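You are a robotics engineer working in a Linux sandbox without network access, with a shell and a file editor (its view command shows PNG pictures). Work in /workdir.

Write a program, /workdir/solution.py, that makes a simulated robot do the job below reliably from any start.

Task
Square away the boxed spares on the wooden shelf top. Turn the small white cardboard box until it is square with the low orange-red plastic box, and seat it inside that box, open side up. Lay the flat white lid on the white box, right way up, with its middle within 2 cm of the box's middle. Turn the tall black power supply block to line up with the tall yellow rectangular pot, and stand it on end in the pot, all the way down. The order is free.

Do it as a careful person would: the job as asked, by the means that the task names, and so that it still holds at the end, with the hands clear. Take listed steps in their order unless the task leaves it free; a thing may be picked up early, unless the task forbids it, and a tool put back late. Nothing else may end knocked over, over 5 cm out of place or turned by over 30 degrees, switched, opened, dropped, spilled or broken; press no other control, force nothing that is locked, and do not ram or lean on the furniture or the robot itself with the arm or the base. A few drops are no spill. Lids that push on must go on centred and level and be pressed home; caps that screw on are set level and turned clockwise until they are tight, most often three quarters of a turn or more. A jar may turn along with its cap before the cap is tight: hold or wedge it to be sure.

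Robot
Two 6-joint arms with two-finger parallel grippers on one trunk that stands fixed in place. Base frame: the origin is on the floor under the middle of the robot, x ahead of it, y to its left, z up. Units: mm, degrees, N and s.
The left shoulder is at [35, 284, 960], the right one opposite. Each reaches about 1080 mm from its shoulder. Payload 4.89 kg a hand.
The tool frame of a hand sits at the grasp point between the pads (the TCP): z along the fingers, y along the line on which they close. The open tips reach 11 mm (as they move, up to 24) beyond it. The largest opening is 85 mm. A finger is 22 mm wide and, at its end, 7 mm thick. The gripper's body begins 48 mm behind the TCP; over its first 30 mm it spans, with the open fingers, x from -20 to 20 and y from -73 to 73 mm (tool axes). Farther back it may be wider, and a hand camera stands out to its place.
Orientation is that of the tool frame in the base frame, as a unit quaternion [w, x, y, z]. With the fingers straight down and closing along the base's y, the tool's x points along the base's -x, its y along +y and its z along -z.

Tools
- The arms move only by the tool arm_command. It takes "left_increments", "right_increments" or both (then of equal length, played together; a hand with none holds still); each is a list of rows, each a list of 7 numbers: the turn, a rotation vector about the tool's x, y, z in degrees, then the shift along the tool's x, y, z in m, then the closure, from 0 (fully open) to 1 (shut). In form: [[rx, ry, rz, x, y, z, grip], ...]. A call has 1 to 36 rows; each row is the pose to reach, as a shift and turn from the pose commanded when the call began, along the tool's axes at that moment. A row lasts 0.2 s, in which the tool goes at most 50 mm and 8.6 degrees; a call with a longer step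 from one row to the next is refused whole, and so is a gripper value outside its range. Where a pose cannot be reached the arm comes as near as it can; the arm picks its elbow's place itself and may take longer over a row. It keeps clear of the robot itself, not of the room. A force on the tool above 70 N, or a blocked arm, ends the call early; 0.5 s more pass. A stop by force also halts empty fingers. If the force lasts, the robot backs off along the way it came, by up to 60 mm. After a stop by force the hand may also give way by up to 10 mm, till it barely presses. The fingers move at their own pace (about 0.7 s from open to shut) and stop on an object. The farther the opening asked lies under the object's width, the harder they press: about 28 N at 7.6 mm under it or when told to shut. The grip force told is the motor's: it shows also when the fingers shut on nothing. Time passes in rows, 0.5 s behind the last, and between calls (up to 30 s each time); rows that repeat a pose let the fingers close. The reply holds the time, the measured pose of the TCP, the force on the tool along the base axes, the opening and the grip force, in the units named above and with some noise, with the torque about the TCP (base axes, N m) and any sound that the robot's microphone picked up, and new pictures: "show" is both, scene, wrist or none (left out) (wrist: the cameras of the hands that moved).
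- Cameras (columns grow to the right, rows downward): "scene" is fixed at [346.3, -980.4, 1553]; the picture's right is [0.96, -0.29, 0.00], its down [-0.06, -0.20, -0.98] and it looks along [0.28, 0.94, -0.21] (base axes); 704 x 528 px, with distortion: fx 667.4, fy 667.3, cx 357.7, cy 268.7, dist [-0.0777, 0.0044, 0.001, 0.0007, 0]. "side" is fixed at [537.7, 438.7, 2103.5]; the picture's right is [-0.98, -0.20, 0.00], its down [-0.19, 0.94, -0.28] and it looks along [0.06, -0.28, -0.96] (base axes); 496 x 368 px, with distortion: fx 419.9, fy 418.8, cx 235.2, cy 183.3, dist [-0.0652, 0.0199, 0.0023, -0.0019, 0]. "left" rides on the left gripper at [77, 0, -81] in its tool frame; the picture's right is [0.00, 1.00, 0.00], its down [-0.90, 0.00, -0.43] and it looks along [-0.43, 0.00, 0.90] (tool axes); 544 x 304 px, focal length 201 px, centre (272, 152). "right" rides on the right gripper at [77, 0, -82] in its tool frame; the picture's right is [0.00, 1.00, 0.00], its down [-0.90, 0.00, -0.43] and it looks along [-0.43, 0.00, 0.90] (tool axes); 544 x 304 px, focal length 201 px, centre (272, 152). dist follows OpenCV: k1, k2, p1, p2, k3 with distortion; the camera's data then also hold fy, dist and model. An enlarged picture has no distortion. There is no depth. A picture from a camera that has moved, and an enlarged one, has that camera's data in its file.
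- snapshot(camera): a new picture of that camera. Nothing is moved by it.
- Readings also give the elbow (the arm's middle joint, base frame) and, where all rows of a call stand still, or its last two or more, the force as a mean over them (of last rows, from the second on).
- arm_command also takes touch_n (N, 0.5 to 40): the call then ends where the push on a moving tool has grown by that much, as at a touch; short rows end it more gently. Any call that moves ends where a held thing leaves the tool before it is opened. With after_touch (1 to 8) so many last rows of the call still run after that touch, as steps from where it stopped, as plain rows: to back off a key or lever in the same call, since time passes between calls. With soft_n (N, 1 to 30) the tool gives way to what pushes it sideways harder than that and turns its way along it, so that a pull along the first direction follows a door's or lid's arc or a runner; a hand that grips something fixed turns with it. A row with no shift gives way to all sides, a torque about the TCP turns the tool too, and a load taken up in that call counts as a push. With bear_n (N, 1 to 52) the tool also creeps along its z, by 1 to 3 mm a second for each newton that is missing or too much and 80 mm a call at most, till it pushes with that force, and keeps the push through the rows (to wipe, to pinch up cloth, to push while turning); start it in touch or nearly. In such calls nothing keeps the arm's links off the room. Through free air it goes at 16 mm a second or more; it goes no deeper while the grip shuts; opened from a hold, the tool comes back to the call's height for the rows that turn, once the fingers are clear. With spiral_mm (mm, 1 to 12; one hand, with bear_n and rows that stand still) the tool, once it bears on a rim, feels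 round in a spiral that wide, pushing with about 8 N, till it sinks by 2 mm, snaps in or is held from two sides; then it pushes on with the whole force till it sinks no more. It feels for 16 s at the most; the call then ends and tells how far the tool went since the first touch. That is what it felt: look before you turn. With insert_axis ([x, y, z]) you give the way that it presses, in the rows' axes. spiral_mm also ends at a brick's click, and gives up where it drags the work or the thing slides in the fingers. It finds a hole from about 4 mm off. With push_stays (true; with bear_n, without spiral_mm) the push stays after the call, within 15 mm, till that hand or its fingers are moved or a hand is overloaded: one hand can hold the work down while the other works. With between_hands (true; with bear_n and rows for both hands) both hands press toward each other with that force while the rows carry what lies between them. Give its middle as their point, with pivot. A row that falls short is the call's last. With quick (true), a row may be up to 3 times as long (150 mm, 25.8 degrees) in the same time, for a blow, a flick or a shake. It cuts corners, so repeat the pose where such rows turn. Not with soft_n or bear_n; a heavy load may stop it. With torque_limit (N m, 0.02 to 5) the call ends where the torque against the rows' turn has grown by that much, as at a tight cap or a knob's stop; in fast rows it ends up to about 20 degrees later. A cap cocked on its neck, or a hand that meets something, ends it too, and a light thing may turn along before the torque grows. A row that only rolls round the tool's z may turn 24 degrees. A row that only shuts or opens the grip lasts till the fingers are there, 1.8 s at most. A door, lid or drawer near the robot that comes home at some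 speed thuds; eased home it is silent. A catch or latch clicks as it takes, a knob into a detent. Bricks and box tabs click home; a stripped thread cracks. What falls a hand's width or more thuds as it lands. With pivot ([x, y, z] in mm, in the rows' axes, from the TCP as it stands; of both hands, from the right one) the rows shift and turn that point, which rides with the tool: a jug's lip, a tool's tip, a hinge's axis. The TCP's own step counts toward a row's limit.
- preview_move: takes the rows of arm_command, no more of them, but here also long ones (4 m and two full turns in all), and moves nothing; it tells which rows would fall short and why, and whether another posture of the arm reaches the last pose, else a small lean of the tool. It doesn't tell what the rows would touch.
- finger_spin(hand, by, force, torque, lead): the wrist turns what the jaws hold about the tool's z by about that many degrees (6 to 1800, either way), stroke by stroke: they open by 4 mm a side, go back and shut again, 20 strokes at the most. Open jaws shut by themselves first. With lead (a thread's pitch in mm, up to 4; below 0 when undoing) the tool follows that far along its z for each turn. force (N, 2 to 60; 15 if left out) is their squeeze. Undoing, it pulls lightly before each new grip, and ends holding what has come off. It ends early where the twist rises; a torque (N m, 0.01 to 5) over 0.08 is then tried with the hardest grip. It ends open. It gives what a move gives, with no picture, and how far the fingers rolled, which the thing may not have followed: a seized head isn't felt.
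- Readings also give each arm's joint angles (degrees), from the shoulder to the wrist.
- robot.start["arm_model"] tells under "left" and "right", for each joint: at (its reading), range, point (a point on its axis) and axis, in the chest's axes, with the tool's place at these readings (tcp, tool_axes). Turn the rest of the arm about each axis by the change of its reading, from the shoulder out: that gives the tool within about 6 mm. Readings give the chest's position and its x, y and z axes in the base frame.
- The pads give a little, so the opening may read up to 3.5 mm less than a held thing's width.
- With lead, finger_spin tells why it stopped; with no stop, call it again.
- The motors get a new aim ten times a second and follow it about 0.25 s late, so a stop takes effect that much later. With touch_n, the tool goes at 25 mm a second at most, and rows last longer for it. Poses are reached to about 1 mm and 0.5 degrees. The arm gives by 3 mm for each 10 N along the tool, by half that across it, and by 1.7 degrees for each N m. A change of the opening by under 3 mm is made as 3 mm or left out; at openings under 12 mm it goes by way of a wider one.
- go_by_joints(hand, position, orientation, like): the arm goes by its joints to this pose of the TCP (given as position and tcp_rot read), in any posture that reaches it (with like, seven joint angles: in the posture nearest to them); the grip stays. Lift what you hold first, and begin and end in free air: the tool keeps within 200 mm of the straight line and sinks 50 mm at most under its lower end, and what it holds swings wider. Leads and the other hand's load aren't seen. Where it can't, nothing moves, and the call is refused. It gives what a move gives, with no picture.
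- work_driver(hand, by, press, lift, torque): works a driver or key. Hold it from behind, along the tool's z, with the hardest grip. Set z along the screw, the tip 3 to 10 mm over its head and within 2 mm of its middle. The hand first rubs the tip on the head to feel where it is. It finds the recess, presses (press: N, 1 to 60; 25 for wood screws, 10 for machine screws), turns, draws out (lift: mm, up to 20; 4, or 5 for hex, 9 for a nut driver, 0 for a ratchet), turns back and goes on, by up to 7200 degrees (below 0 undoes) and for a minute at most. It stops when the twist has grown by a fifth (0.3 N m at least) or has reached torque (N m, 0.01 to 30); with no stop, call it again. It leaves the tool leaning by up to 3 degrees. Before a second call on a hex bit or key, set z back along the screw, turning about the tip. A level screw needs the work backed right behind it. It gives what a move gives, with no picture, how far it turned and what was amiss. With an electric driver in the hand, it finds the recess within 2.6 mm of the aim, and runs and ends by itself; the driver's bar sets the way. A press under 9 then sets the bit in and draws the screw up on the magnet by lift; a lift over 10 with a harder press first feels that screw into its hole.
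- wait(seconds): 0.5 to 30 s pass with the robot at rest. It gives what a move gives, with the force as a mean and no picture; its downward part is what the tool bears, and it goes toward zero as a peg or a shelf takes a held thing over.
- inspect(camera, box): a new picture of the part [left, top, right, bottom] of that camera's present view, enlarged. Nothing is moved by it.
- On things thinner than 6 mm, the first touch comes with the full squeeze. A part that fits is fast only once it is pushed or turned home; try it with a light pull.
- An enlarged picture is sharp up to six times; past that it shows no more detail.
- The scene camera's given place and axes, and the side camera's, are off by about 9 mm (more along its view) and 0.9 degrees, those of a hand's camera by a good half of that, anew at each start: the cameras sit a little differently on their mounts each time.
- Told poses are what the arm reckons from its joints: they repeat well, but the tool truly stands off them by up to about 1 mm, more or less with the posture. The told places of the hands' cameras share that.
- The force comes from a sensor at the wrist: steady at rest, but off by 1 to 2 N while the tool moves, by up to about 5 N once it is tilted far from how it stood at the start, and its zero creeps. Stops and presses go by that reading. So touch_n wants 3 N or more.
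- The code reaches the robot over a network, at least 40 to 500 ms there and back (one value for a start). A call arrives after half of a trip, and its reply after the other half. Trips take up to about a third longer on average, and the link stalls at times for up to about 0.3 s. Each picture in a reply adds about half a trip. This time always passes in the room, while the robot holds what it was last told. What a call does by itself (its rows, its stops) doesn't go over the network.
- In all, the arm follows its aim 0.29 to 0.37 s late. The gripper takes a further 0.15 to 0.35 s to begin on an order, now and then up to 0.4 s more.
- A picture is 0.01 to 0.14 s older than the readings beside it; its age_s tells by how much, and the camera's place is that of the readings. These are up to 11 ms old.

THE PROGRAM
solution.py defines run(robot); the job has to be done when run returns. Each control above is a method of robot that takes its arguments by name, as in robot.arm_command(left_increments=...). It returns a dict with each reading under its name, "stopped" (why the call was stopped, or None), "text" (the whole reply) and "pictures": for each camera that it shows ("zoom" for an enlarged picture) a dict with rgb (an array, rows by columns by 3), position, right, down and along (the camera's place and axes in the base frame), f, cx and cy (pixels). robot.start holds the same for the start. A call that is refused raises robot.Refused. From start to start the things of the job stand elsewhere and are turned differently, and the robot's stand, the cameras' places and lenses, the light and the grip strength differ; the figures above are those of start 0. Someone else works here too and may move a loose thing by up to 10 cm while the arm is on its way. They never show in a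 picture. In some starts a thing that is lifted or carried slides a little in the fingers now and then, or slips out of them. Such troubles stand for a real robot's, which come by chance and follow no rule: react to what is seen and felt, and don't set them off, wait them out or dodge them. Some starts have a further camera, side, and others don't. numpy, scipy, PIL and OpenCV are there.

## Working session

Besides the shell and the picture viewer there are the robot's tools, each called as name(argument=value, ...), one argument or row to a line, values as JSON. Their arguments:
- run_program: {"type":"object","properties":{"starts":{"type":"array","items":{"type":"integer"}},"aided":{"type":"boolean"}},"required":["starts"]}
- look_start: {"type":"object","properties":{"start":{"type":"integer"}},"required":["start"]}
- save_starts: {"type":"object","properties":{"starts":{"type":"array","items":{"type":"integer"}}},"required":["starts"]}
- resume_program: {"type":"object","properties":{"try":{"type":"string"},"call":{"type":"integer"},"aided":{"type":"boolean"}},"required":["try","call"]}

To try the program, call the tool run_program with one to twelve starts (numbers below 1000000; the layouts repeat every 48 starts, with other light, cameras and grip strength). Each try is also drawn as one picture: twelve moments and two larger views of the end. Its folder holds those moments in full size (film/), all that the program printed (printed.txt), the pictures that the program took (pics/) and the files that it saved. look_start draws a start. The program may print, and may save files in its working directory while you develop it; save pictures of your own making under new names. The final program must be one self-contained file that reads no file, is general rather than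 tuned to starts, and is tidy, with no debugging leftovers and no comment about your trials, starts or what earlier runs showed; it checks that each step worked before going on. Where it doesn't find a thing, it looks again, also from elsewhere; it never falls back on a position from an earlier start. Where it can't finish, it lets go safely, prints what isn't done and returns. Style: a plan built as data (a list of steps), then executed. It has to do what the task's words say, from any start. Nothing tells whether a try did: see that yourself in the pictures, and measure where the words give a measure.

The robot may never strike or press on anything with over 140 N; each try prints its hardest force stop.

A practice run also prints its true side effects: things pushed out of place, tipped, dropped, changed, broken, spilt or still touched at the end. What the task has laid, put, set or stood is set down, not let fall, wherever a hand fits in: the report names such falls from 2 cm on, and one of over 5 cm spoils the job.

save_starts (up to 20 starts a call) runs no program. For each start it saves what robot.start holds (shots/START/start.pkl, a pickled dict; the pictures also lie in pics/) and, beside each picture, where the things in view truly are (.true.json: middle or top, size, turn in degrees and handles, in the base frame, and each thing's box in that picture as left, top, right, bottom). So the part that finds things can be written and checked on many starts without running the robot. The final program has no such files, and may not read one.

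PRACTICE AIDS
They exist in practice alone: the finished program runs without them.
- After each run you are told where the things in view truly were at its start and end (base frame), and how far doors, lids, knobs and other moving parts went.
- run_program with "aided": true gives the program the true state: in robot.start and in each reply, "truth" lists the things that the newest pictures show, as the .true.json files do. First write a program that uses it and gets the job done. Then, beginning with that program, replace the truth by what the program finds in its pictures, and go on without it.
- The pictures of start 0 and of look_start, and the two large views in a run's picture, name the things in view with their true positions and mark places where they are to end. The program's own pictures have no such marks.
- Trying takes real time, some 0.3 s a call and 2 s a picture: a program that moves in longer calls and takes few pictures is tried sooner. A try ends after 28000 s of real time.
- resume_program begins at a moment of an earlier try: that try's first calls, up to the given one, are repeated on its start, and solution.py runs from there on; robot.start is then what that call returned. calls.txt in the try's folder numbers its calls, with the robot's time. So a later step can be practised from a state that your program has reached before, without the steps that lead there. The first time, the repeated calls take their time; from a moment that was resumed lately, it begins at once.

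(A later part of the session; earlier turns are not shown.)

View /workdir/dev/t.png

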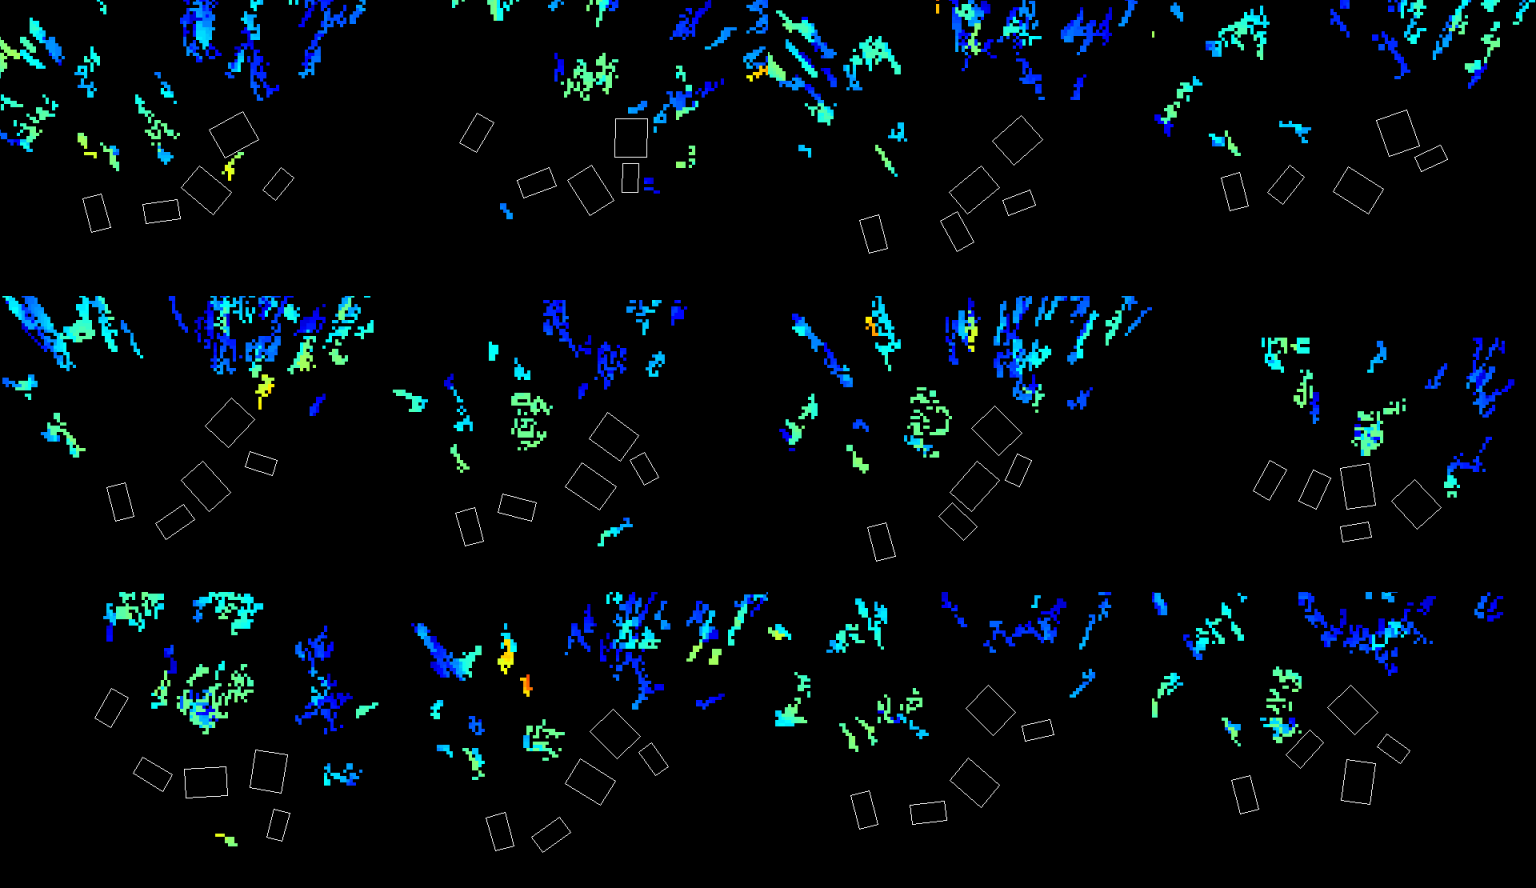

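```bash
cd /workdir && ls && ls dev dev/src && wc -l dev/src/*.py && cat dev/build.sh && cat dev/src/00_head.py dev/src/05_things.py dev/src/10_geom.py dev/src/20_arm.py
```

```text
dev
pics
runs
shots
solution.py
start0
dev:
__pycache__
build.sh
common.py
lib.py
m1.png
m2.png
mont.py
src
summ.py
surv.py
t.png
t2.png
t_acc.py
t_cl.py
t_col.py
t_col2.py
t_det.py
t_ik.py
t_ik2.py
t_ov.py
t_plan.py
t_shape.py
t_view.py
tile.py

dev/src:
00_head.py
05_things.py
10_geom.py
20_arm.py
30_room.py
40_motion.py
45_views.py
50_view.py
55_fit.py
57_clutter.py
60_plan.py
   21 dev/src/00_head.py
   23 dev/src/05_things.py
   78 dev/src/10_geom.py
  116 dev/src/20_arm.py
  111 dev/src/30_room.py
   97 dev/src/40_motion.py
   36 dev/src/45_views.py
   98 dev/src/50_view.py
  206 dev/src/55_fit.py
   52 dev/src/57_clutter.py
  236 dev/src/60_plan.py
 1074 total
#!/bin/bash
cd /workdir; cat dev/src/*.py > dev/lib.py
"""Square away the boxed spares: block into the pot, white box into the red box, lid on top.

Lengths are in mm and angles in degrees. A pose is a 4x4 matrix in the base frame. A thing's frame
lies in the middle of its underside, with x along its longer level side and z up.
"""
import copy
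import functools
import itertools
from dataclasses import dataclass, field

import cv2
import numpy as np
from scipy import ndimage
from scipy.linalg import block_diag
from scipy.spatial.distance import cdist
from scipy.spatial.transform import Rotation, Slerp

HANDS = ("left", "right")
UP = np.array([0.0, 0.0, 1.0])


@dataclass(frozen=True)
class Kind:
    """What a thing looks like. levels gives its outline as (height, inset) pairs, corner its upright edges' radius."""
    name: str
    size: tuple
    colour: str
    levels: tuple
    corner: float = 0.0
    floor: float = 0.0


KINDS = {
    "tray": Kind("orange-red box", (130, 90, 55), "red", ((0, 3), (3.5, 0), (54.5, 0), (55, 0.5)), corner=10, floor=4),
    "pot": Kind("yellow pot", (120, 100, 130), "yellow", ((0, 4), (4.5, 0), (129.5, 0), (130, 0.5)), corner=10, floor=4),
    "block": Kind("power supply", (90, 50, 195), "black",
                  ((0, 4), (1.2, 1.2), (4, 0), (191, 0), (193.8, 1.2), (195, 4)), corner=4),
    "box": Kind("white box", (108, 60, 85), "white", ((0, 0), (85, 0))),
    "lid": Kind("white lid", (108, 60, 11), "white", ((9, 0), (11, 0))),
}
SHELF_HEIGHT = 1100.0
FULL_OPENING = 85.0


# ---------------------------------------------------------------- geometry

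def pose(position=(0, 0, 0), rotation=None):
    matrix = np.eye(4)
    matrix[:3, 3] = position
    if rotation is not None:
        matrix[:3, :3] = rotation
    return matrix


def turn(vector):
    """The rotation matrix of a rotation vector in degrees."""
    return Rotation.from_rotvec(np.asarray(vector, float), degrees=True).as_matrix()


def turn_vector(rotation):
    return Rotation.from_matrix(rotation).as_rotvec(degrees=True)


def upright(x, y, z, yaw):
    return pose((x, y, z), turn(UP * yaw))


def shifted(frame, shift):
    return pose(shift) @ frame


def inverse(frame):
    return pose(-frame[:3, :3].T @ frame[:3, 3], frame[:3, :3].T)


def place(frame, points):
    return np.asarray(points, float) @ frame[:3, :3].T + frame[:3, 3]


def yaw_of(frame):
    return np.degrees(np.arctan2(frame[1, 0], frame[0, 0]))


def tilt_of(frame):
    return np.degrees(np.arccos(np.clip(frame[2, 2], -1, 1)))


def wrap(angle, period=360):
    return (angle + period / 2) % period - period / 2


def apart(a, b):
    """The distance and the angle between two poses."""
    return np.linalg.norm(a[:3, 3] - b[:3, 3]), np.linalg.norm(turn_vector(a[:3, :3].T @ b[:3, :3]))


def line(a, b, step=20.0, step_turn=5.0):
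    """Poses along the straight way from a to b, both included."""
    distance, angle = apart(a, b)
    share = np.linspace(0, 1, 1 + max(1, int(np.ceil(max(distance / step, angle / step_turn)))))[:, None]
    poses = np.tile(np.eye(4), (len(share), 1, 1))
    poses[:, :3, :3] = a[:3, :3] @ turn(share * turn_vector(a[:3, :3].T @ b[:3, :3]))
    poses[:, :3, 3] = a[:3, 3] + share * (b[:3, 3] - a[:3, 3])
    return poses


def tool_pose(position, heading, tilt):
    """A tool with level jaws whose fingers lean by tilt from straight down toward heading."""
    return pose(position, turn(UP * heading) @ turn((0, 180 - tilt, 0)))


def box_distance(points, frame, size):
    """The distance of points from a box that stands on frame; below 0 inside it."""
    half = np.asarray(size) / 2
    excess = np.abs((points - frame[:3, 3]) @ frame[:3, :3] - UP * half) - half
    return np.linalg.norm(np.maximum(excess, 0), axis=-1) + np.minimum(excess.max(axis=-1), 0)


def dot(a, b):
    return (a * b).sum(axis=-1)


# ---------------------------------------------------------------- the arms

MOVING_JOINTS = [0, 1, 3, 4, 5, 6]
JOINT_MARGINS = np.array([5, 5, 14, 5, 5, 6])
WRIST_BEND_LIMIT = 72


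def tip_reach(opening):
    """How far the finger tips reach beyond the TCP at this opening."""
    return np.sqrt(57.2 ** 2 - (opening / 2 - 5.1) ** 2) - 32.3


def hand_spheres(opening):
    """Spheres (x, y, z, radius) round the fingers and round the rest of the hand, in the tool frame."""
    tip, half = tip_reach(opening), opening / 2
    fingers = [(x, side * (half + out), tip - back, radius)
               for side in (-1, 1) for x in (-6, 6)
               for out, back, radius in ((4, 5, 5), (6, 16, 7), (7, 29, 8))]
    knuckles = [(x, side * y, z, 12) for side in (-1, 1) for x in (-8, 8)
                for y, z in ((half + 14, tip - 50), (half / 2 + 39, -60), (half / 2 + 33, -75), (35, -82),
                             (28, -62))]
    body = [(-8, 0, -61, 13), (8, 0, -61, 13), (0, 0, -105, 42), (0, 0, -135, 42), (0, 0, -170, 42),
            (-42, 0, -87, 19), (83, 0, -93, 20), (55, 0, -106, 12)]
    return np.array(fingers, float), np.array(knuckles + body, float)


class Arm:
    """Kinematics of one arm, elbow up, from the model that the robot gives."""

    def __init__(self, start, hand):
        model = start["arm_model"][hand]
        chest = pose(start["chest position"], np.array(start["chest axes"]).T)
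        self.at = np.array(model["at"])[MOVING_JOINTS]
        limits = np.array(model["range"])[MOVING_JOINTS]
        self.low, self.high = limits[:, 0] + JOINT_MARGINS, limits[:, 1] - JOINT_MARGINS
        self.points = place(chest, model["point"])[MOVING_JOINTS]
        axes = np.array(model["axis"])[MOVING_JOINTS] @ chest[:3, :3].T
        self.axes = axes / np.linalg.norm(axes, axis=1, keepdims=True)
        tool_axes = Rotation.from_matrix(np.array(model["tool_axes"]).T).as_matrix()
        self.tool = chest @ pose(model["tcp"], tool_axes)

        self.base, shoulder, elbow, wrist, bend = self.points[:5]
        normal, tool_z = self.axes[1], self.tool[:3, 2]
        self.hand_length = (self.tool[:3, 3] - bend) @ tool_z
        centre = self.tool[:3, 3] - self.hand_length * tool_z
        self.offset = (centre - self.base) @ normal
        self.wrist_length = np.linalg.norm(centre - bend)
        self.upper = np.linalg.norm(np.cross(elbow - shoulder, normal))
        self.fore = np.linalg.norm(np.cross(wrist - elbow, normal))
        senses = [UP, normal, normal, normal, centre - bend, tool_z]
        self.signs = np.sign(dot(self.axes, np.array(senses)))
        self.zero = self._angles(self.tool[None])[0]

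        inboard = (wrist - elbow) @ normal * normal
        self.links = [(1, shoulder, elbow - (elbow - shoulder) @ normal * normal, 60, 3),
                      (1, shoulder + (elbow - shoulder) @ normal * normal, elbow, 62, 7),
                      (2, elbow + inboard, wrist, 50, 9), (3, wrist, bend, 48, 3),
                      (4, bend, centre, 48, 3), (4, centre - 15 * tool_z, centre + 45 * tool_z, 46, 2)]

    def _angles(self, tools):
        """The turn of each joint, about its geometric sense, for tool poses; NaN where out of reach."""
        tool_x, tool_z = tools[:, :3, 0], tools[:, :3, 2]
        centre = tools[:, :3, 3] - self.hand_length * tool_z - self.base
        with np.errstate(invalid="ignore", divide="ignore"):
            swing = np.arctan2(centre[:, 1], centre[:, 0]) - np.arcsin(self.offset / np.hypot(*centre.T[:2]))
            outward = np.stack([np.cos(swing), np.sin(swing), 0 * swing], axis=1)
            normal = np.cross(UP, outward)
            link = np.cross(tool_z, normal)
            link /= np.linalg.norm(link, axis=1, keepdims=True)
            wrist = centre - self.wrist_length * link
            out, up = dot(wrist, outward), wrist[:, 2]
            elbow = np.arccos((out ** 2 + up ** 2 - self.upper ** 2 - self.fore ** 2) / (2 * self.upper * self.fore))
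            shoulder = np.arctan2(out, up) - np.arctan2(self.fore * np.sin(elbow),
                                                        self.upper + self.fore * np.cos(elbow))
            pitch = np.arctan2(dot(link, outward), link[:, 2]) - shoulder - elbow
            bend = np.arcsin(dot(tool_z, normal))
            roll = np.arctan2(dot(np.cross(tool_x, link), tool_z), -dot(tool_x, link))
        return np.degrees(np.stack([swing, shoulder, elbow, pitch, bend, roll], axis=1))

    def joints(self, tools):
        """Joint angles for tool poses; NaN in the rows that the arm cannot take."""
        angles = self._angles(np.reshape(tools, (-1, 4, 4)))
        middle = (self.low + self.high) / 2
        joints = middle + wrap(self.at + self.signs * (angles - self.zero) - middle)
        good = ((joints >= self.low) & (joints <= self.high)).all(axis=1) & (abs(angles[:, 4]) < WRIST_BEND_LIMIT)
        joints[~good] = np.nan
        return joints

    def frames(self, joints):
        """How each link is displaced from the model's posture, for rows of joint angles."""
        joints = np.atleast_2d(joints)
        total, frames = np.eye(4), []
        for point, axis, change in zip(self.points, self.axes, (joints - self.at).T):
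            step = np.tile(np.eye(4), (len(joints), 1, 1))
            step[:, :3, :3] = turn(change[:, None] * axis)
            step[:, :3, 3] = point - step[:, :3, :3] @ point
            total = total @ step
            frames.append(total)
        return frames

    def tools(self, joints):
        return self.frames(joints)[-1] @ self.tool

    def link_spheres(self, joints):
        """Spheres (posture, sphere, xyzr) round the arm's links."""
        frames = self.frames(joints)
        return np.concatenate([carried(frames[link], np.c_[np.linspace(a, b, count), np.full(count, radius)])
                               for link, a, b, radius, count in self.links], axis=1)


def carried(frames, spheres):
    """Spheres given in a frame's own axes, at each of the frames."""
    centres = spheres[:, :3] @ frames[:, :3, :3].transpose(0, 2, 1) + frames[:, None, :3, 3]
    return np.concatenate([centres, np.broadcast_to(spheres[:, 3:], centres.shape[:2] + (1,))], axis=2)
```

```bash
cd /workdir && cat dev/src/30_room.py dev/src/40_motion.py dev/src/45_views.py
```

```text
# ---------------------------------------------------------------- what is in the way

CLUTTER_HEIGHT = 205
CELL = 10.0
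GRID_ORIGIN = np.array([100.0, -1200.0])
GRID_SHAPE = (130, 240)
MAST = np.array([(-20, 0, z, 50) for z in range(900, 1750, 70)], float)


class Room:
    """The shelf top, the things of the job and the clutter, as the robot believes them to be."""

    def __init__(self):
        self.top = SHELF_HEIGHT
        self.things = {}
        self.clutter = None

    def with_thing(self, name, frame):
        """The room as it would be with that thing at frame."""
        room = copy.copy(self)
        room.things = {**self.things, name: frame}
        return room

    def set_clutter(self, heights):
        """Take a grid of heights over the shelf top as the clutter."""
        levels = (np.arange(45) + 0.5) * CELL
        self.clutter = ndimage.distance_transform_edt(levels > heights[..., None], sampling=CELL) - CELL / 2

    def clutter_gaps(self, spheres):
        if self.clutter is None:
            return spheres[..., 2] - self.top - CLUTTER_HEIGHT - spheres[..., 3]
        index = (spheres[..., :3] - [*GRID_ORIGIN, self.top + CELL / 2]) / CELL
        distance = ndimage.map_coordinates(self.clutter, np.moveaxis(index, -1, 0), order=1, mode="nearest")
        return distance - spheres[..., 3]

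    def thing_gaps(self, spheres, skip=()):
        gaps = np.full(spheres.shape[:-1], np.inf)
        for name, frame in self.things.items():
            if name not in skip:
                gaps = np.minimum(gaps, box_distance(spheres[..., :3], frame, KINDS[name].size) - spheres[..., 3])
        return gaps

    def top_gaps(self, spheres):
        return spheres[..., 2] - self.top - spheres[..., 3]

    def gaps(self, spheres, skip=()):
        return np.minimum.reduce([self.thing_gaps(spheres, skip), self.top_gaps(spheres), self.clutter_gaps(spheres)])

    def arm_gaps(self, arm, joints, skip=()):
        """For each posture, the gap between the room and those links that reach out over the shelf."""
        links = arm.link_spheres(joints)
        reaching = np.linalg.norm(links[..., :2] - arm.base[:2], axis=-1) > 300
        return np.where(reaching, self.gaps(links, skip), np.inf).min(axis=1)


def whole_arm(arm, joints, opening=FULL_OPENING):
    """Spheres (posture, sphere, xyzr) round the links, the hand and the fingers."""
    hand = carried(arm.tools(joints), np.vstack(hand_spheres(opening)))
    return np.concatenate([arm.link_spheres(joints), hand], axis=1)


def sphere_gaps(spheres, others):
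    """For each posture, the least gap between its spheres and a fixed set of others."""
    flat = spheres.reshape(-1, 4)
    gaps = cdist(flat[:, :3], others[:, :3]) - flat[:, 3:] - others[:, 3]
    return gaps.reshape(len(spheres), -1).min(axis=1)


def free_gaps(room, arm, joints, others):
    """For each posture of an arm with an empty hand, its gap to the room and to the rest of the robot."""
    links = arm.link_spheres(joints)
    hand = carried(arm.tools(joints), np.vstack(hand_spheres(FULL_OPENING)))
    own = np.linalg.norm(hand[:, :, None, :3] - links[:, None, :15, :3], axis=-1) \
        - hand[:, :, None, 3] - links[:, None, :15, 3]
    return np.minimum.reduce([room.arm_gaps(arm, joints), room.gaps(hand).min(axis=1), own.min(axis=(1, 2)),
                              sphere_gaps(np.concatenate([links, hand], axis=1), others) - 10])


def joint_line(a, b, step=3.0):
    return np.linspace(a, b, 2 + int(np.abs(b - a).max() / step))


def free_path(room, arm, start, goal, others, margin=30):
    """Postures that take an empty hand from start to goal clear of everything, or None."""
    ends = free_gaps(room, arm, np.array([start, goal]), others)

    def clear(path):
        travelled = np.r_[0, np.cumsum(np.linalg.norm(np.diff(arm.tools(path)[:, :3, 3], axis=0), axis=1))]
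        needed = np.minimum.reduce([ends[0] - 2 + 0.15 * travelled, ends[1] - 2 + 0.15 * (travelled[-1] - travelled),
                                    np.full(len(path), margin)])
        return (free_gaps(room, arm, path, others) >= needed).all()

    def length(stops):
        return np.abs(np.diff(stops, axis=0)).max(axis=1).sum()

    if clear(joint_line(start, goal)):
        return joint_line(start, goal)
    random = np.random.default_rng(0)
    routes = []
    for _ in range(250):
        fold = np.array([random.normal(0, 12), -random.uniform(0, 45), random.normal(5, 20), random.normal(0, 20), 0, 0])
        shares = [(random.uniform(0, 1),), (0, 1), (0, random.uniform(0.5, 1))][random.integers(3)]
        vias = [np.clip(start + share * (goal - start) + fold, arm.low, arm.high) for share in shares]
        routes.append([start, *vias, goal])
    for stops in sorted(routes, key=length):
        path = np.vstack([joint_line(a, b) for a, b in zip(stops, stops[1:])])
        if clear(path):
            return path
    return None


# ---------------------------------------------------------------- moving

class Trouble(Exception):
    """A step did not go as planned; the state has to be looked at anew."""


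class Body:
    """The robot's controls, in terms of poses in the base frame."""

    def __init__(self, robot, room):
        self.robot, self.room = robot, room
        self.arms = {hand: Arm(robot.start, hand) for hand in HANDS}
        self.readings = dict(robot.start)
        self.asked_opening = dict.fromkeys(HANDS, FULL_OPENING)

    def tool(self, hand):
        rotation = Rotation.from_quat(self.readings[f"{hand}_tcp_rot"], scalar_first=True)
        return pose(self.readings[f"{hand}_position"], rotation.as_matrix())

    def joints(self, hand):
        return np.array(self.readings[f"{hand}_joint angles"])[MOVING_JOINTS]

    def opening(self, hand):
        return self.readings[f"{hand}_gripper_width"]

    def force(self, hand):
        return np.array(self.readings[f"{hand}_force"])

    def spheres(self, hand):
        return whole_arm(self.arms[hand], self.joints(hand), self.opening(hand))[0]

    def rest_of_robot(self, hand):
        return np.vstack([self.spheres(other_hand(hand)), MAST])

    def command(self, hand, poses, **options):
        """Play one call's rows; returns why it was stopped, or None."""
        back = inverse(self.tool(hand))
        grip = float(np.clip(1 - self.asked_opening[hand] / FULL_OPENING, 0, 1))
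        rows = [[*turn_vector(step[:3, :3]).tolist(), *(step[:3, 3] / 1000).tolist(), grip] for step in back @ poses]
        reply = self.robot.arm_command(**{f"{hand}_increments": rows}, **options)
        self.readings.update(reply)
        return reply["stopped"]

    def follow(self, hand, poses, pace=40.0, **options):
        """Go through poses at up to pace mm a row, easing in and out; returns why it was stopped, or None."""
        rows = paced([self.tool(hand), *poses], pace)
        for first in range(0, len(rows), 36):
            stopped = self.command(hand, rows[first:first + 36], **options)
            if stopped:
                return stopped
        return None

    def go(self, hand, poses, pace=40.0, **options):
        """Follow poses through free air to their end, or raise Trouble."""
        stopped = self.follow(hand, poses, pace, **options)
        distance, angle = apart(self.tool(hand), poses[-1])
        if stopped or distance > 8 or angle > 3:
            raise Trouble(f"the {hand} hand did not get there: {stopped or 'it fell short'}")

    def travel(self, hand, goal):
        """Take an empty hand to the posture goal."""
        arm, start = self.arms[hand], self.joints(hand)
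        if np.abs(goal - start).max() < 0.3:
            return
        path = free_path(self.room, arm, start, goal, self.rest_of_robot(hand))
        if path is None:
            raise Trouble(f"no free way for the {hand} hand")
        self.go(hand, arm.tools(path[1:]))

    def set_jaws(self, hand, opening):
        self.asked_opening[hand] = opening
        self.command(hand, self.tool(hand)[None])

    def settle(self):
        self.readings.update(self.robot.wait(seconds=0.5))


def other_hand(hand):
    return HANDS[1 - HANDS.index(hand)]


def paced(poses, pace):
    """Resample a path into rows that speed up to pace mm (or a sixth as many degrees) and slow down again."""
    poses = np.array(poses)
    spans = [max(distance, 6 * angle, 1e-6) for distance, angle in map(apart, poses, poses[1:])]
    marks = np.r_[0, np.cumsum(spans)]
    for count in itertools.count(1):
        steps = np.minimum(1, np.minimum(np.arange(1, count + 1), np.arange(count, 0, -1)) / 3) * pace
        if steps.sum() >= marks[-1]:
            break
    at = np.minimum(np.cumsum(steps) * marks[-1] / steps.sum(), marks[-1])
    rows = np.tile(np.eye(4), (count, 1, 1))
    rows[:, :3, :3] = Slerp(marks, Rotation.from_matrix(poses[:, :3, :3]))(at).as_matrix()
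    rows[:, :3, 3] = np.stack([np.interp(at, marks, poses[:, axis, 3]) for axis in range(3)], axis=1)
    return rows


# ---------------------------------------------------------------- where to look from

AIM_ABOVE_AXIS = 9
HAND_CAMERA = pose((77, 0, -81), turn((0, -25.5, 0)) @ turn(UP * 90))


def parking(arm):
    """A posture with the hand drawn in, out of the other arm's way."""
    side = np.sign(arm.base[1])
    return arm.joints(tool_pose(arm.base + (270, side * 60, 470), side * 15, 0))[0]


def viewpoint(room, arm, target, others, wish, present):
    """The free posture whose camera looks at target most nearly as wished, or None.

    wish holds the distance, the lean of the view from straight down, its bearing from the line between
    the arm's base and the target, and the camera's roll.
    """
    grid = np.array(list(itertools.product(wish[0] * np.array([0.85, 1, 1.2, 1.5]), (10, 20, 30, 40, 50, 60),
                                           range(-80, 81, 20), range(-120, 121, 30))))
    distance, lean, bearing, roll = grid.T
    heading = bearing + np.degrees(np.arctan2(*(target - arm.base)[1::-1]))
    sight = turn(np.outer(heading, UP)) @ turn(np.outer(180 - lean, (0, 1, 0))) @ turn(np.outer(roll + 90, UP))
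    cameras = np.tile(np.eye(4), (len(grid), 1, 1))
    cameras[:, :3, :3] = sight @ turn((-AIM_ABOVE_AXIS, 0, 0))
    cameras[:, :3, 3] = target - distance[:, None] * sight[:, :, 2]
    joints = arm.joints(cameras @ inverse(HAND_CAMERA))
    cost = (((grid - wish) / (wish[0] / 5, 12, 25, 45)) ** 2).sum(axis=1) + np.abs(joints - present).max(axis=1) / 150
    order = np.argsort(cost)[:np.isfinite(cost).sum()]
    for batch in np.array_split(order, 1 + len(order) // 60):
        free = batch[free_gaps(room, arm, joints[batch], others) > 30] if len(batch) else batch
        if len(free):
            return joints[free[0]]
    return None
```

```bash
cd /workdir && cat dev/src/50_view.py dev/src/55_fit.py dev/src/57_clutter.py
```

```text
# ---------------------------------------------------------------- pictures

CAMERAS = ("left", "right", "scene", "side")
WOOD = np.array([190.0, 135.0, 80.0])


def soft(value, low, high):
    return np.clip((value - low) / (high - low), 0, 1)


def wood_colour(rgb):
    """The usual colour of the wood in a picture, or None where it shows too little of it."""
    red, green, blue = rgb[::3, ::3].reshape(-1, 3).T + 3
    hue = (green - 0.62 * blue) / red
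    wooden = (red > 90) & (blue > 0.3 * red) & (blue < 0.6 * red) & (hue > 0.4) & (hue < 0.52)
    return np.median([red[wooden], green[wooden], blue[wooden]], axis=1) if wooden.mean() > 0.08 else None


def colour_shares(rgb, wood):
    """For each colour of the job, how well each pixel matches it (0 to 1), judged beside the wood."""
    red, green, blue = np.moveaxis((rgb + 3) * (WOOD / wood).astype(np.float32), -1, 0)
    hue, paleness = (green - 0.62 * blue) / red, blue / red
    return {
        "red": soft(hue, 0.39, 0.34) * soft(paleness, 0.6, 0.5) * soft(red, 28, 42),
        "yellow": soft(paleness, 0.32, 0.24) * soft(hue, 0.37, 0.42) * soft(red, 35, 55),
        "white": soft(paleness, 0.5, 0.6) * soft(red, 55, 80) * soft(hue, 0.33, 0.38) * soft(hue, 0.53, 0.48),
        "black": np.maximum(soft(red, 70, 48), soft(red, 165, 110) * soft(paleness, 0.55, 0.65))
        * soft(hue, 0.6, 0.52) * soft(paleness, 0.12, 0.22),
    }


def camera_pose(picture):
    axes = np.c_[picture["right"], picture["down"], picture["along"]]
    return pose(picture["position"], Rotation.from_matrix(axes).as_matrix())


class Lens:
    """Where a camera stands and what it can see, with the robot's spheres as they stand at that moment."""

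    def __init__(self, camera, picture, spheres, told=None):
        self.camera = camera
        self.told = self.frame = camera_pose(picture) if told is None else told
        self.focal = np.array([picture["f"], picture.get("fy", picture["f"])])
        self.centre = np.array([picture["cx"], picture["cy"]]) - 0.5
        self.distortion = picture.get("dist", np.zeros(5))
        self.shape = np.array(picture["rgb"].shape[1::-1])
        self.uncovered = self._uncovered(spheres)

    def correct(self, error):
        """Apply the camera's mounting error: a shift and a turn in its own axes."""
        self.frame = self.told @ pose(error[:3], turn(error[3:]))

    def pixels(self, local):
        """Pixels of points given in the camera's axes; NaN behind or far beside it."""
        depth = np.where(local[..., 2] > 15, local[..., 2], np.nan)
        x, y = local[..., 0] / depth, local[..., 1] / depth
        if np.any(self.distortion):
            k1, k2, p1, p2, k3 = self.distortion
            square = np.where(x * x + y * y < 1.5, x * x + y * y, np.nan)
            radial = 1 + square * (k1 + square * (k2 + square * k3))
            x, y = (x * radial + 2 * p1 * x * y + p2 * (square + 2 * x * x),
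                    y * radial + 2 * p2 * x * y + p1 * (square + 2 * y * y))
        return np.stack([x, y], axis=-1) * self.focal + self.centre

    def project(self, points):
        return self.pixels((points - self.frame[:3, 3]) @ self.frame[:3, :3])

    def inside(self, pixels, border=0):
        return ((pixels >= border) & (pixels <= self.shape - 1 - border)).all(axis=-1)

    def sample(self, image, pixels):
        """The image at pixels (rows, columns, 2); zero outside it."""
        return cv2.remap(image, np.nan_to_num(pixels, nan=-99).astype(np.float32), None, cv2.INTER_LINEAR)

    def _uncovered(self, spheres):
        """1 where no part of the robot lies in the picture."""
        rows, columns = np.mgrid[0:self.shape[1]:4, 0:self.shape[0]:4]
        rays = np.dstack([(np.dstack([columns, rows]) + 1.5 - self.centre) / self.focal, np.ones(rows.shape)])
        rays /= np.linalg.norm(rays, axis=-1, keepdims=True)
        centres = (spheres[:, :3] - self.told[:3, 3]) @ self.told[:3, :3]
        distances, radii = np.linalg.norm(centres, axis=1), spheres[:, 3] + 2
        keep = distances > radii + 25
        cosines = np.sqrt(1 - (radii[keep] / distances[keep]) ** 2)
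        free = (rays @ (centres[keep] / distances[keep, None]).T < cosines).all(axis=-1)
        return cv2.resize(free.astype(np.float32), None, fx=4, fy=4)[:self.shape[1], :self.shape[0]]


class View(Lens):
    """A picture and the lens that took it."""

    def __init__(self, camera, picture, spheres, last_wood=WOOD):
        super().__init__(camera, picture, spheres)
        self.rgb = cv2.GaussianBlur(picture["rgb"].astype(np.float32), (0, 0), 0.7)
        wood = wood_colour(self.rgb)
        self.wood = last_wood if wood is None else wood
        self.colours = colour_shares(self.rgb, self.wood)


# ---------------------------------------------------------------- fitting outlines

RESTING = (20, 20, 0.15, 0.1, 0.1, 15)
STEADY = (1.5, 1.5, 0.15, 0.1, 0.1, 1)
LOOSE = (12, 12, 12, 10, 10, 10)
FOOT_HEIGHT = 10
VIEW_JITTER = (0.4, 0.4, 0.4, 0.05, 0.05, 0.05)
CONTRASTS = {"red": np.array([0.9, -2, 1.24]), "yellow": np.array([0, 0.59, -1]), "white": np.array([-0.42, 0, 1])}


@functools.cache
def outline_corners(kind):
    """The corner points of a thing's convex hull, in its own frame."""
    angles = np.radians([0, 30, 60, 90] if kind.corner else [45])
    arc = np.c_[np.cos(angles), np.sin(angles)]
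    return np.array([(*(signs * (np.array(kind.size[:2]) / 2 - 0.3 - kind.corner + (kind.corner - inset) * along)),
                      height)
                     for height, inset in kind.levels for signs in np.array([(1, 1), (1, -1), (-1, 1), (-1, -1)])
                     for along in arc])


def behind_box(eye, points, frame, size, margin=0.0):
    """Which points a box that stands on frame hides from the eye."""
    half = np.asarray(size) / 2
    start = (eye - frame[:3, 3]) @ frame[:3, :3] - UP * half
    rays = (points - eye) @ frame[:3, :3] + 1e-9
    a, b = (-half - margin - start) / rays, (half + margin - start) / rays
    near, far = np.minimum(a, b).max(axis=-1), np.maximum(a, b).min(axis=-1)
    return (near < far) & (near < 1) & (far > 0)


def outline(view, name, things):
    """Points on the visible outline of a thing in a view: in its own frame, as pixels, and their outward normals."""
    corners = outline_corners(KINDS[name])
    pixels = view.project(place(things[name], corners))
    ahead = np.isfinite(pixels[:, 0])
    points, normals = [np.zeros((0, 3))], [np.zeros((0, 2))]
    if ahead.all():
        hull = cv2.convexHull(pixels.astype(np.float32), returnPoints=False)[:, 0]
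        for a, b in zip(hull, np.roll(hull, 1)):
            along = pixels[b] - pixels[a]
            count = int(min(np.linalg.norm(corners[b] - corners[a]) / 5, np.linalg.norm(along) / 2))
            if count >= 2:
                normal = np.array([along[1], -along[0]]) / np.linalg.norm(along)
                points.append(np.linspace(corners[a], corners[b], count + 2)[1:-1])
                normals.append(np.tile(normal * np.sign(normal @ (pixels[a] - pixels.mean(axis=0))), (count, 1)))
    points, normals = np.vstack(points), np.vstack(normals)
    world = place(things[name], points)
    pixels = view.project(world)
    seen = view.inside(pixels, 4)
    if seen.any():
        seen &= view.sample(view.uncovered, pixels[None])[0] > 0.9
    for other, frame in things.items():
        if other != name:
            seen &= ~behind_box(view.frame[:3, 3], world, frame, KINDS[other].size, 0.8)
    return points[seen], pixels[seen], normals[seen]


def find_edges(view, colour, pixels, normals, reach):
    """Where the colour ends along each normal, in pixels from the given point, and how plainly (0 to 1)."""
    span = int(np.ceil(reach.max())) + 8
    offsets = np.arange(-span, span + 1)
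    lines = pixels[:, None] + offsets[:, None] * normals[:, None]
    sideways = normals[:, None, ::-1] * (1, -1)
    rgb = np.mean([view.sample(view.rgb, lines + step * sideways) for step in (-1.5, 0, 1.5)], axis=0)
    share = view.sample(view.colours[colour], lines)
    slopes = np.gradient(rgb * (WOOD / view.wood), axis=1)
    change = -slopes @ CONTRASTS[colour] if colour in CONTRASTS else 0.25 * np.linalg.norm(slopes, axis=-1)
    within = np.max([np.roll(share, shift, axis=1) for shift in (1, 2, 3, 4, 6)], axis=0)
    beyond = np.mean([np.roll(share, -shift, axis=1) for shift in (2, 3, 4)], axis=0)
    peak = (change >= np.roll(change, 1, axis=1)) & (change > np.roll(change, -1, axis=1))
    plainness = peak * view.inside(lines, 2) * within * (1 - 0.7 * beyond) * change / (abs(change) + 2.5) * (change > 0.6)
    nearness = (np.abs(offsets) <= reach[:, None] + 0.5) / (1 + 0.5 * (offsets / reach[:, None]) ** 2)
    rows, best = np.arange(len(pixels)), np.clip((plainness * nearness).argmax(axis=1), 1, 2 * span - 1)
    before, at, after = (change[rows, best + step] for step in (-1, 0, 1))
    finer = np.clip((before - after) / np.minimum(2 * (before - 2 * at + after), -1e-9), -0.5, 0.5)
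    return offsets[best] + finer, plainness[rows, best] * (nearness[rows, best] > 0)


@dataclass
class Calibration:
    """The cameras' mounting errors (six numbers each) and, last, the shelf top's offset from its nominal height."""
    values: np.ndarray = field(default_factory=lambda: np.zeros(25))
    spread: np.ndarray = field(default_factory=lambda: np.diag(
        np.r_[[3.5] * 3, [0.4] * 3, [3.5] * 3, [0.4] * 3, [9] * 3, [0.8] * 3, [9] * 3, [0.8] * 3, 2.0] ** 2))

    @staticmethod
    def slot(camera):
        return 6 * CAMERAS.index(camera) + np.arange(6)

    def apply(self, views):
        for view in views:
            view.correct(self.values[self.slot(view.camera)])


@dataclass
class Fit:
    things: dict
    calibration: Calibration
    support: dict
    evidence: dict
    doubt: dict


def fit_outlines(views, things, freedoms, calibration, reaches=(14, 9, 6, 4, 2.5, 2.5)):
    """Adjust the things named in freedoms, and the calibration, till the outlines lie on the pictures' edges.

    freedoms gives, for each such thing, how far it may be off (shifts, then turns, along the base axes).
    reaches tells how far edges are looked for in each round. The result holds, for each thing, the share of its
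    outline that lies on an edge (support), the number of such points (evidence) and the doubt left about its place.
    """
    names = list(freedoms)
    thing_slots = {name: 25 + 6 * index + np.arange(6) for index, name in enumerate(names)}
    view_slots = 25 + 6 * len(names) + np.arange((6 + len(names)) * len(views)).reshape(len(views), -1)
    sigmas = np.r_[np.ravel(list(freedoms.values())), np.tile([*VIEW_JITTER] + [0.5] * len(names), len(views))]
    prior = block_diag(np.linalg.inv(calibration.spread), np.diag(sigmas ** -2.0))
    state = np.zeros(len(prior))

    def posed():
        for view, slots in zip(views, view_slots):
            slot = calibration.slot(view.camera)
            view.correct(calibration.values[slot] + state[slot] + state[slots[:6]] * (view.camera in HANDS))
        return {**things, **{name: pose(things[name][:3, 3] + state[slots[:3]] + UP * state[24],
                                        turn(state[slots[3:]]) @ things[name][:3, :3])
                             for name, slots in thing_slots.items()}}

    for reach in reaches:
        now, edges = posed(), []
        for (view, slots), name in itertools.product(zip(views, view_slots), names):
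            points, pixels, normals = outline(view, name, now)
            if len(points):
                scale = view.focal[0] / ((place(now[name], points) - view.frame[:3, 3]) @ view.frame[:3, 2])
                offsets, plainness = find_edges(view, KINDS[name].colour, pixels, normals, np.maximum(reach * scale, 2))
                own = slots[[*range(6), 6 + names.index(name)]]
                edges.append((view, own, name, points, pixels + offsets[:, None] * normals, normals, scale, plainness))
        for _ in range(3):
            now, matrix, vector = posed(), prior.copy(), -prior @ state
            hits, counts = dict.fromkeys(names, 0.0), dict.fromkeys(names, 0)
            for view, slots, name, points, found, normals, scale, plainness in edges:
                world = place(now[name], points)
                local = (world - view.frame[:3, 3]) @ view.frame[:3, :3]
                misses = np.nan_to_num(dot(found - view.pixels(local), normals) - state[slots[6]], nan=99)
                slope = np.c_[normals, -dot(normals, local[:, :2]) / local[:, 2]] * scale[:, None]
                pull = slope @ view.frame[:3, :3].T
                by_camera = -np.c_[slope, np.radians(np.cross(local, slope))]
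                jacobian = np.c_[by_camera, by_camera * (view.camera in HANDS), np.ones(len(points)),
                                 pull, np.radians(np.cross(world - now[name][:3, 3], pull)), pull[:, 2]]
                noise = np.hypot(0.4, 0.4 * scale) * np.where(points[:, 2] < FOOT_HEIGHT, 2.5, 1)
                tolerance = np.hypot(1.2 * noise, 0.25 * reach * scale)
                weights = plainness / (1 + (misses / tolerance) ** 2) ** 2 / (2 * noise) ** 2
                index = np.r_[calibration.slot(view.camera), slots, thing_slots[name], 24]
                matrix[np.ix_(index, index)] += jacobian.T @ (weights[:, None] * jacobian)
                vector[index] += jacobian.T @ (weights * misses)
                hits[name] += (soft(plainness, 0.05, 0.3) * (np.abs(misses) < np.hypot(1.0, 1.5 * scale))).sum()
                counts[name] += len(points)
            state += np.linalg.solve(matrix, vector)
    spread, now = np.linalg.inv(matrix), posed()
    drift = np.diag(np.r_[np.tile([0.1, 0.1, 0.1, 0.015, 0.015, 0.015], 4), 0.05] ** 2)
    calibration.apply(views)
    return Fit(now, Calibration(calibration.values + state[:25], spread[:25, :25] + drift),
               {name: hits[name] / (counts[name] + 10) for name in names}, hits,
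               {name: np.sqrt(np.diag(spread)[slots[:2]].sum()) for name, slots in thing_slots.items()})


# ---------------------------------------------------------------- searching

SEARCH_STEP = 5.0


def likely_poses(views, name, others, height, around, radius, count=4, size=None):
    """The upright poses on a level at height that best explain the thing's colour in all views, with their scores."""
    size = size or KINDS[name].size
    steps = np.arange(-radius, radius + 1, SEARCH_STEP)
    ground = np.dstack([*np.meshgrid(steps + around[0], steps + around[1], indexing="ij"), np.zeros((len(steps),) * 2)])
    layers = []
    for share in (0.2, 0.55, 0.9) if size[2] > 20 else (1,):
        points = ground + UP * (height + share * size[2])
        total, weight = np.zeros(ground.shape[:2]), np.full(ground.shape[:2], 0.4)
        for view in views:
            pixels = view.project(points)
            seen = view.sample(view.uncovered, pixels)
            for other, frame in others.items():
                seen = seen * ~behind_box(view.frame[:3, 3], points, frame, KINDS[other].size)
            total += seen * view.sample(view.colours[KINDS[name].colour], pixels)
            weight += seen
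        layers.append((total / weight) ** 2)
    solid = np.mean(layers, axis=0).astype(np.float32)
    x, y = np.mgrid[-22:23, -22:23] * SEARCH_STEP
    yaws, scores = np.arange(0, 180, 7.5), []
    for yaw in np.radians(yaws):
        excess = np.maximum(abs(x * np.cos(yaw) + y * np.sin(yaw)) - size[0] / 2,
                            abs(y * np.cos(yaw) - x * np.sin(yaw)) - size[1] / 2)
        inner = soft(excess, 2.5, -2.5)
        ring = (1 - inner) * soft(excess, 24, 18)
        scores.append(cv2.filter2D(solid, -1, inner / inner.sum() - ring / ring.sum(), borderType=cv2.BORDER_CONSTANT))
    scores, found = np.array(scores), []
    for _ in range(count):
        turned, row, column = np.unravel_index(scores.argmax(), scores.shape)
        if scores[turned, row, column] < 0.08:
            break
        found.append((scores[turned, row, column], upright(*ground[row, column, :2], height, yaws[turned])))
        near = np.linalg.norm(ground - ground[row, column], axis=-1) < 40
        scores[(abs(wrap(yaws - yaws[turned], 180)) < 40)[:, None, None] & near] = 0
    return found


def clutter_heights(views, things, top):
    """A grid of the heights of whatever else stands on the shelf, from edges on which the views agree."""
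    shape = np.array(GRID_SHAPE) * 2
    ground = np.dstack([*((np.indices(shape) - 0.5) * CELL / 2 + GRID_ORIGIN[:, None, None]), np.full(shape, top)])
    from_things = np.min([box_distance(ground + UP, frame, KINDS[name].size) for name, frame in things.items()], axis=0)
    window = ndimage.find_objects((from_things < 380).astype(int))[0]
    ground, from_things = ground[window], from_things[window]
    images = [np.log(view.rgb * (WOOD / view.wood).astype(np.float32) + 25) for view in views]
    levels = np.arange(0, 430, 7.0)
    agreement = np.array([edge_agreement(views, images, ground + UP * level) for level in levels])
    solid = (agreement > 0.24) & (agreement >= ndimage.maximum_filter(agreement, (9, 3, 3)) - 0.04)
    solid &= (from_things > 8) & ~bare_wood(views, images, things, ground) & (levels > 25)[:, None, None]
    level, row, column = np.nonzero(solid)
    points = ground[row, column] + np.outer(levels[level], UP)
    solid[level, row, column] = np.min([box_distance(points, frame, KINDS[name].size)
                                        for name, frame in things.items()], axis=0) > 22
    labels, _ = ndimage.label(ndimage.maximum_filter(solid, 3))
    solid &= (np.bincount(labels[solid], minlength=labels.max() + 1) >= 25)[labels]
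    heights = np.zeros(shape)
    heights[window] = (solid * (levels[:, None, None] + 4)).max(axis=0)
    return heights.reshape(GRID_SHAPE[0], 2, GRID_SHAPE[1], 2).max(axis=(1, 3))


def edge_agreement(views, images, points):
    """How well the views' patterns correlate on a level grid of points."""
    patterns, count = [], 0
    for view, image in zip(views, images):
        pixels = view.project(points)
        patch = view.sample(image, pixels)
        patch = cv2.blur(patch, (3, 3)) - cv2.blur(patch, (7, 7))
        seen = cv2.erode(view.sample(view.uncovered, pixels), np.ones((7, 7))) > 0.9
        patterns.append(patch * (seen / np.sqrt(cv2.blur(dot(patch, patch), (5, 5)) + 0.002))[..., None])
        count = count + seen
    total = np.sum(patterns, axis=0)
    shared = cv2.blur(dot(total, total) - sum(dot(pattern, pattern) for pattern in patterns), (5, 5))
    return shared / (count * (count - 1) + 4) * (count >= 4)


def bare_wood(views, images, things, ground):
    """Where on the ground grid nearly all views see plain, lit wood."""
    wooden, count = 0, 0
    for view, image in zip(views, images):
        pixels = view.project(ground)
        off = view.sample(image, pixels) - np.log(WOOD + 25)
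        seen = view.sample(view.uncovered, pixels) > 0.9
        for name, frame in things.items():
            seen &= ~behind_box(view.frame[:3, 3], ground, frame, KINDS[name].size, 4)
        wooden = wooden + seen * (np.ptp(off, axis=-1) < 0.16) * (abs(off.mean(axis=-1)) < 0.4)
        count = count + seen
    return ndimage.binary_opening((count >= 3) & (wooden >= 0.8 * count), np.ones((3, 3)))
```

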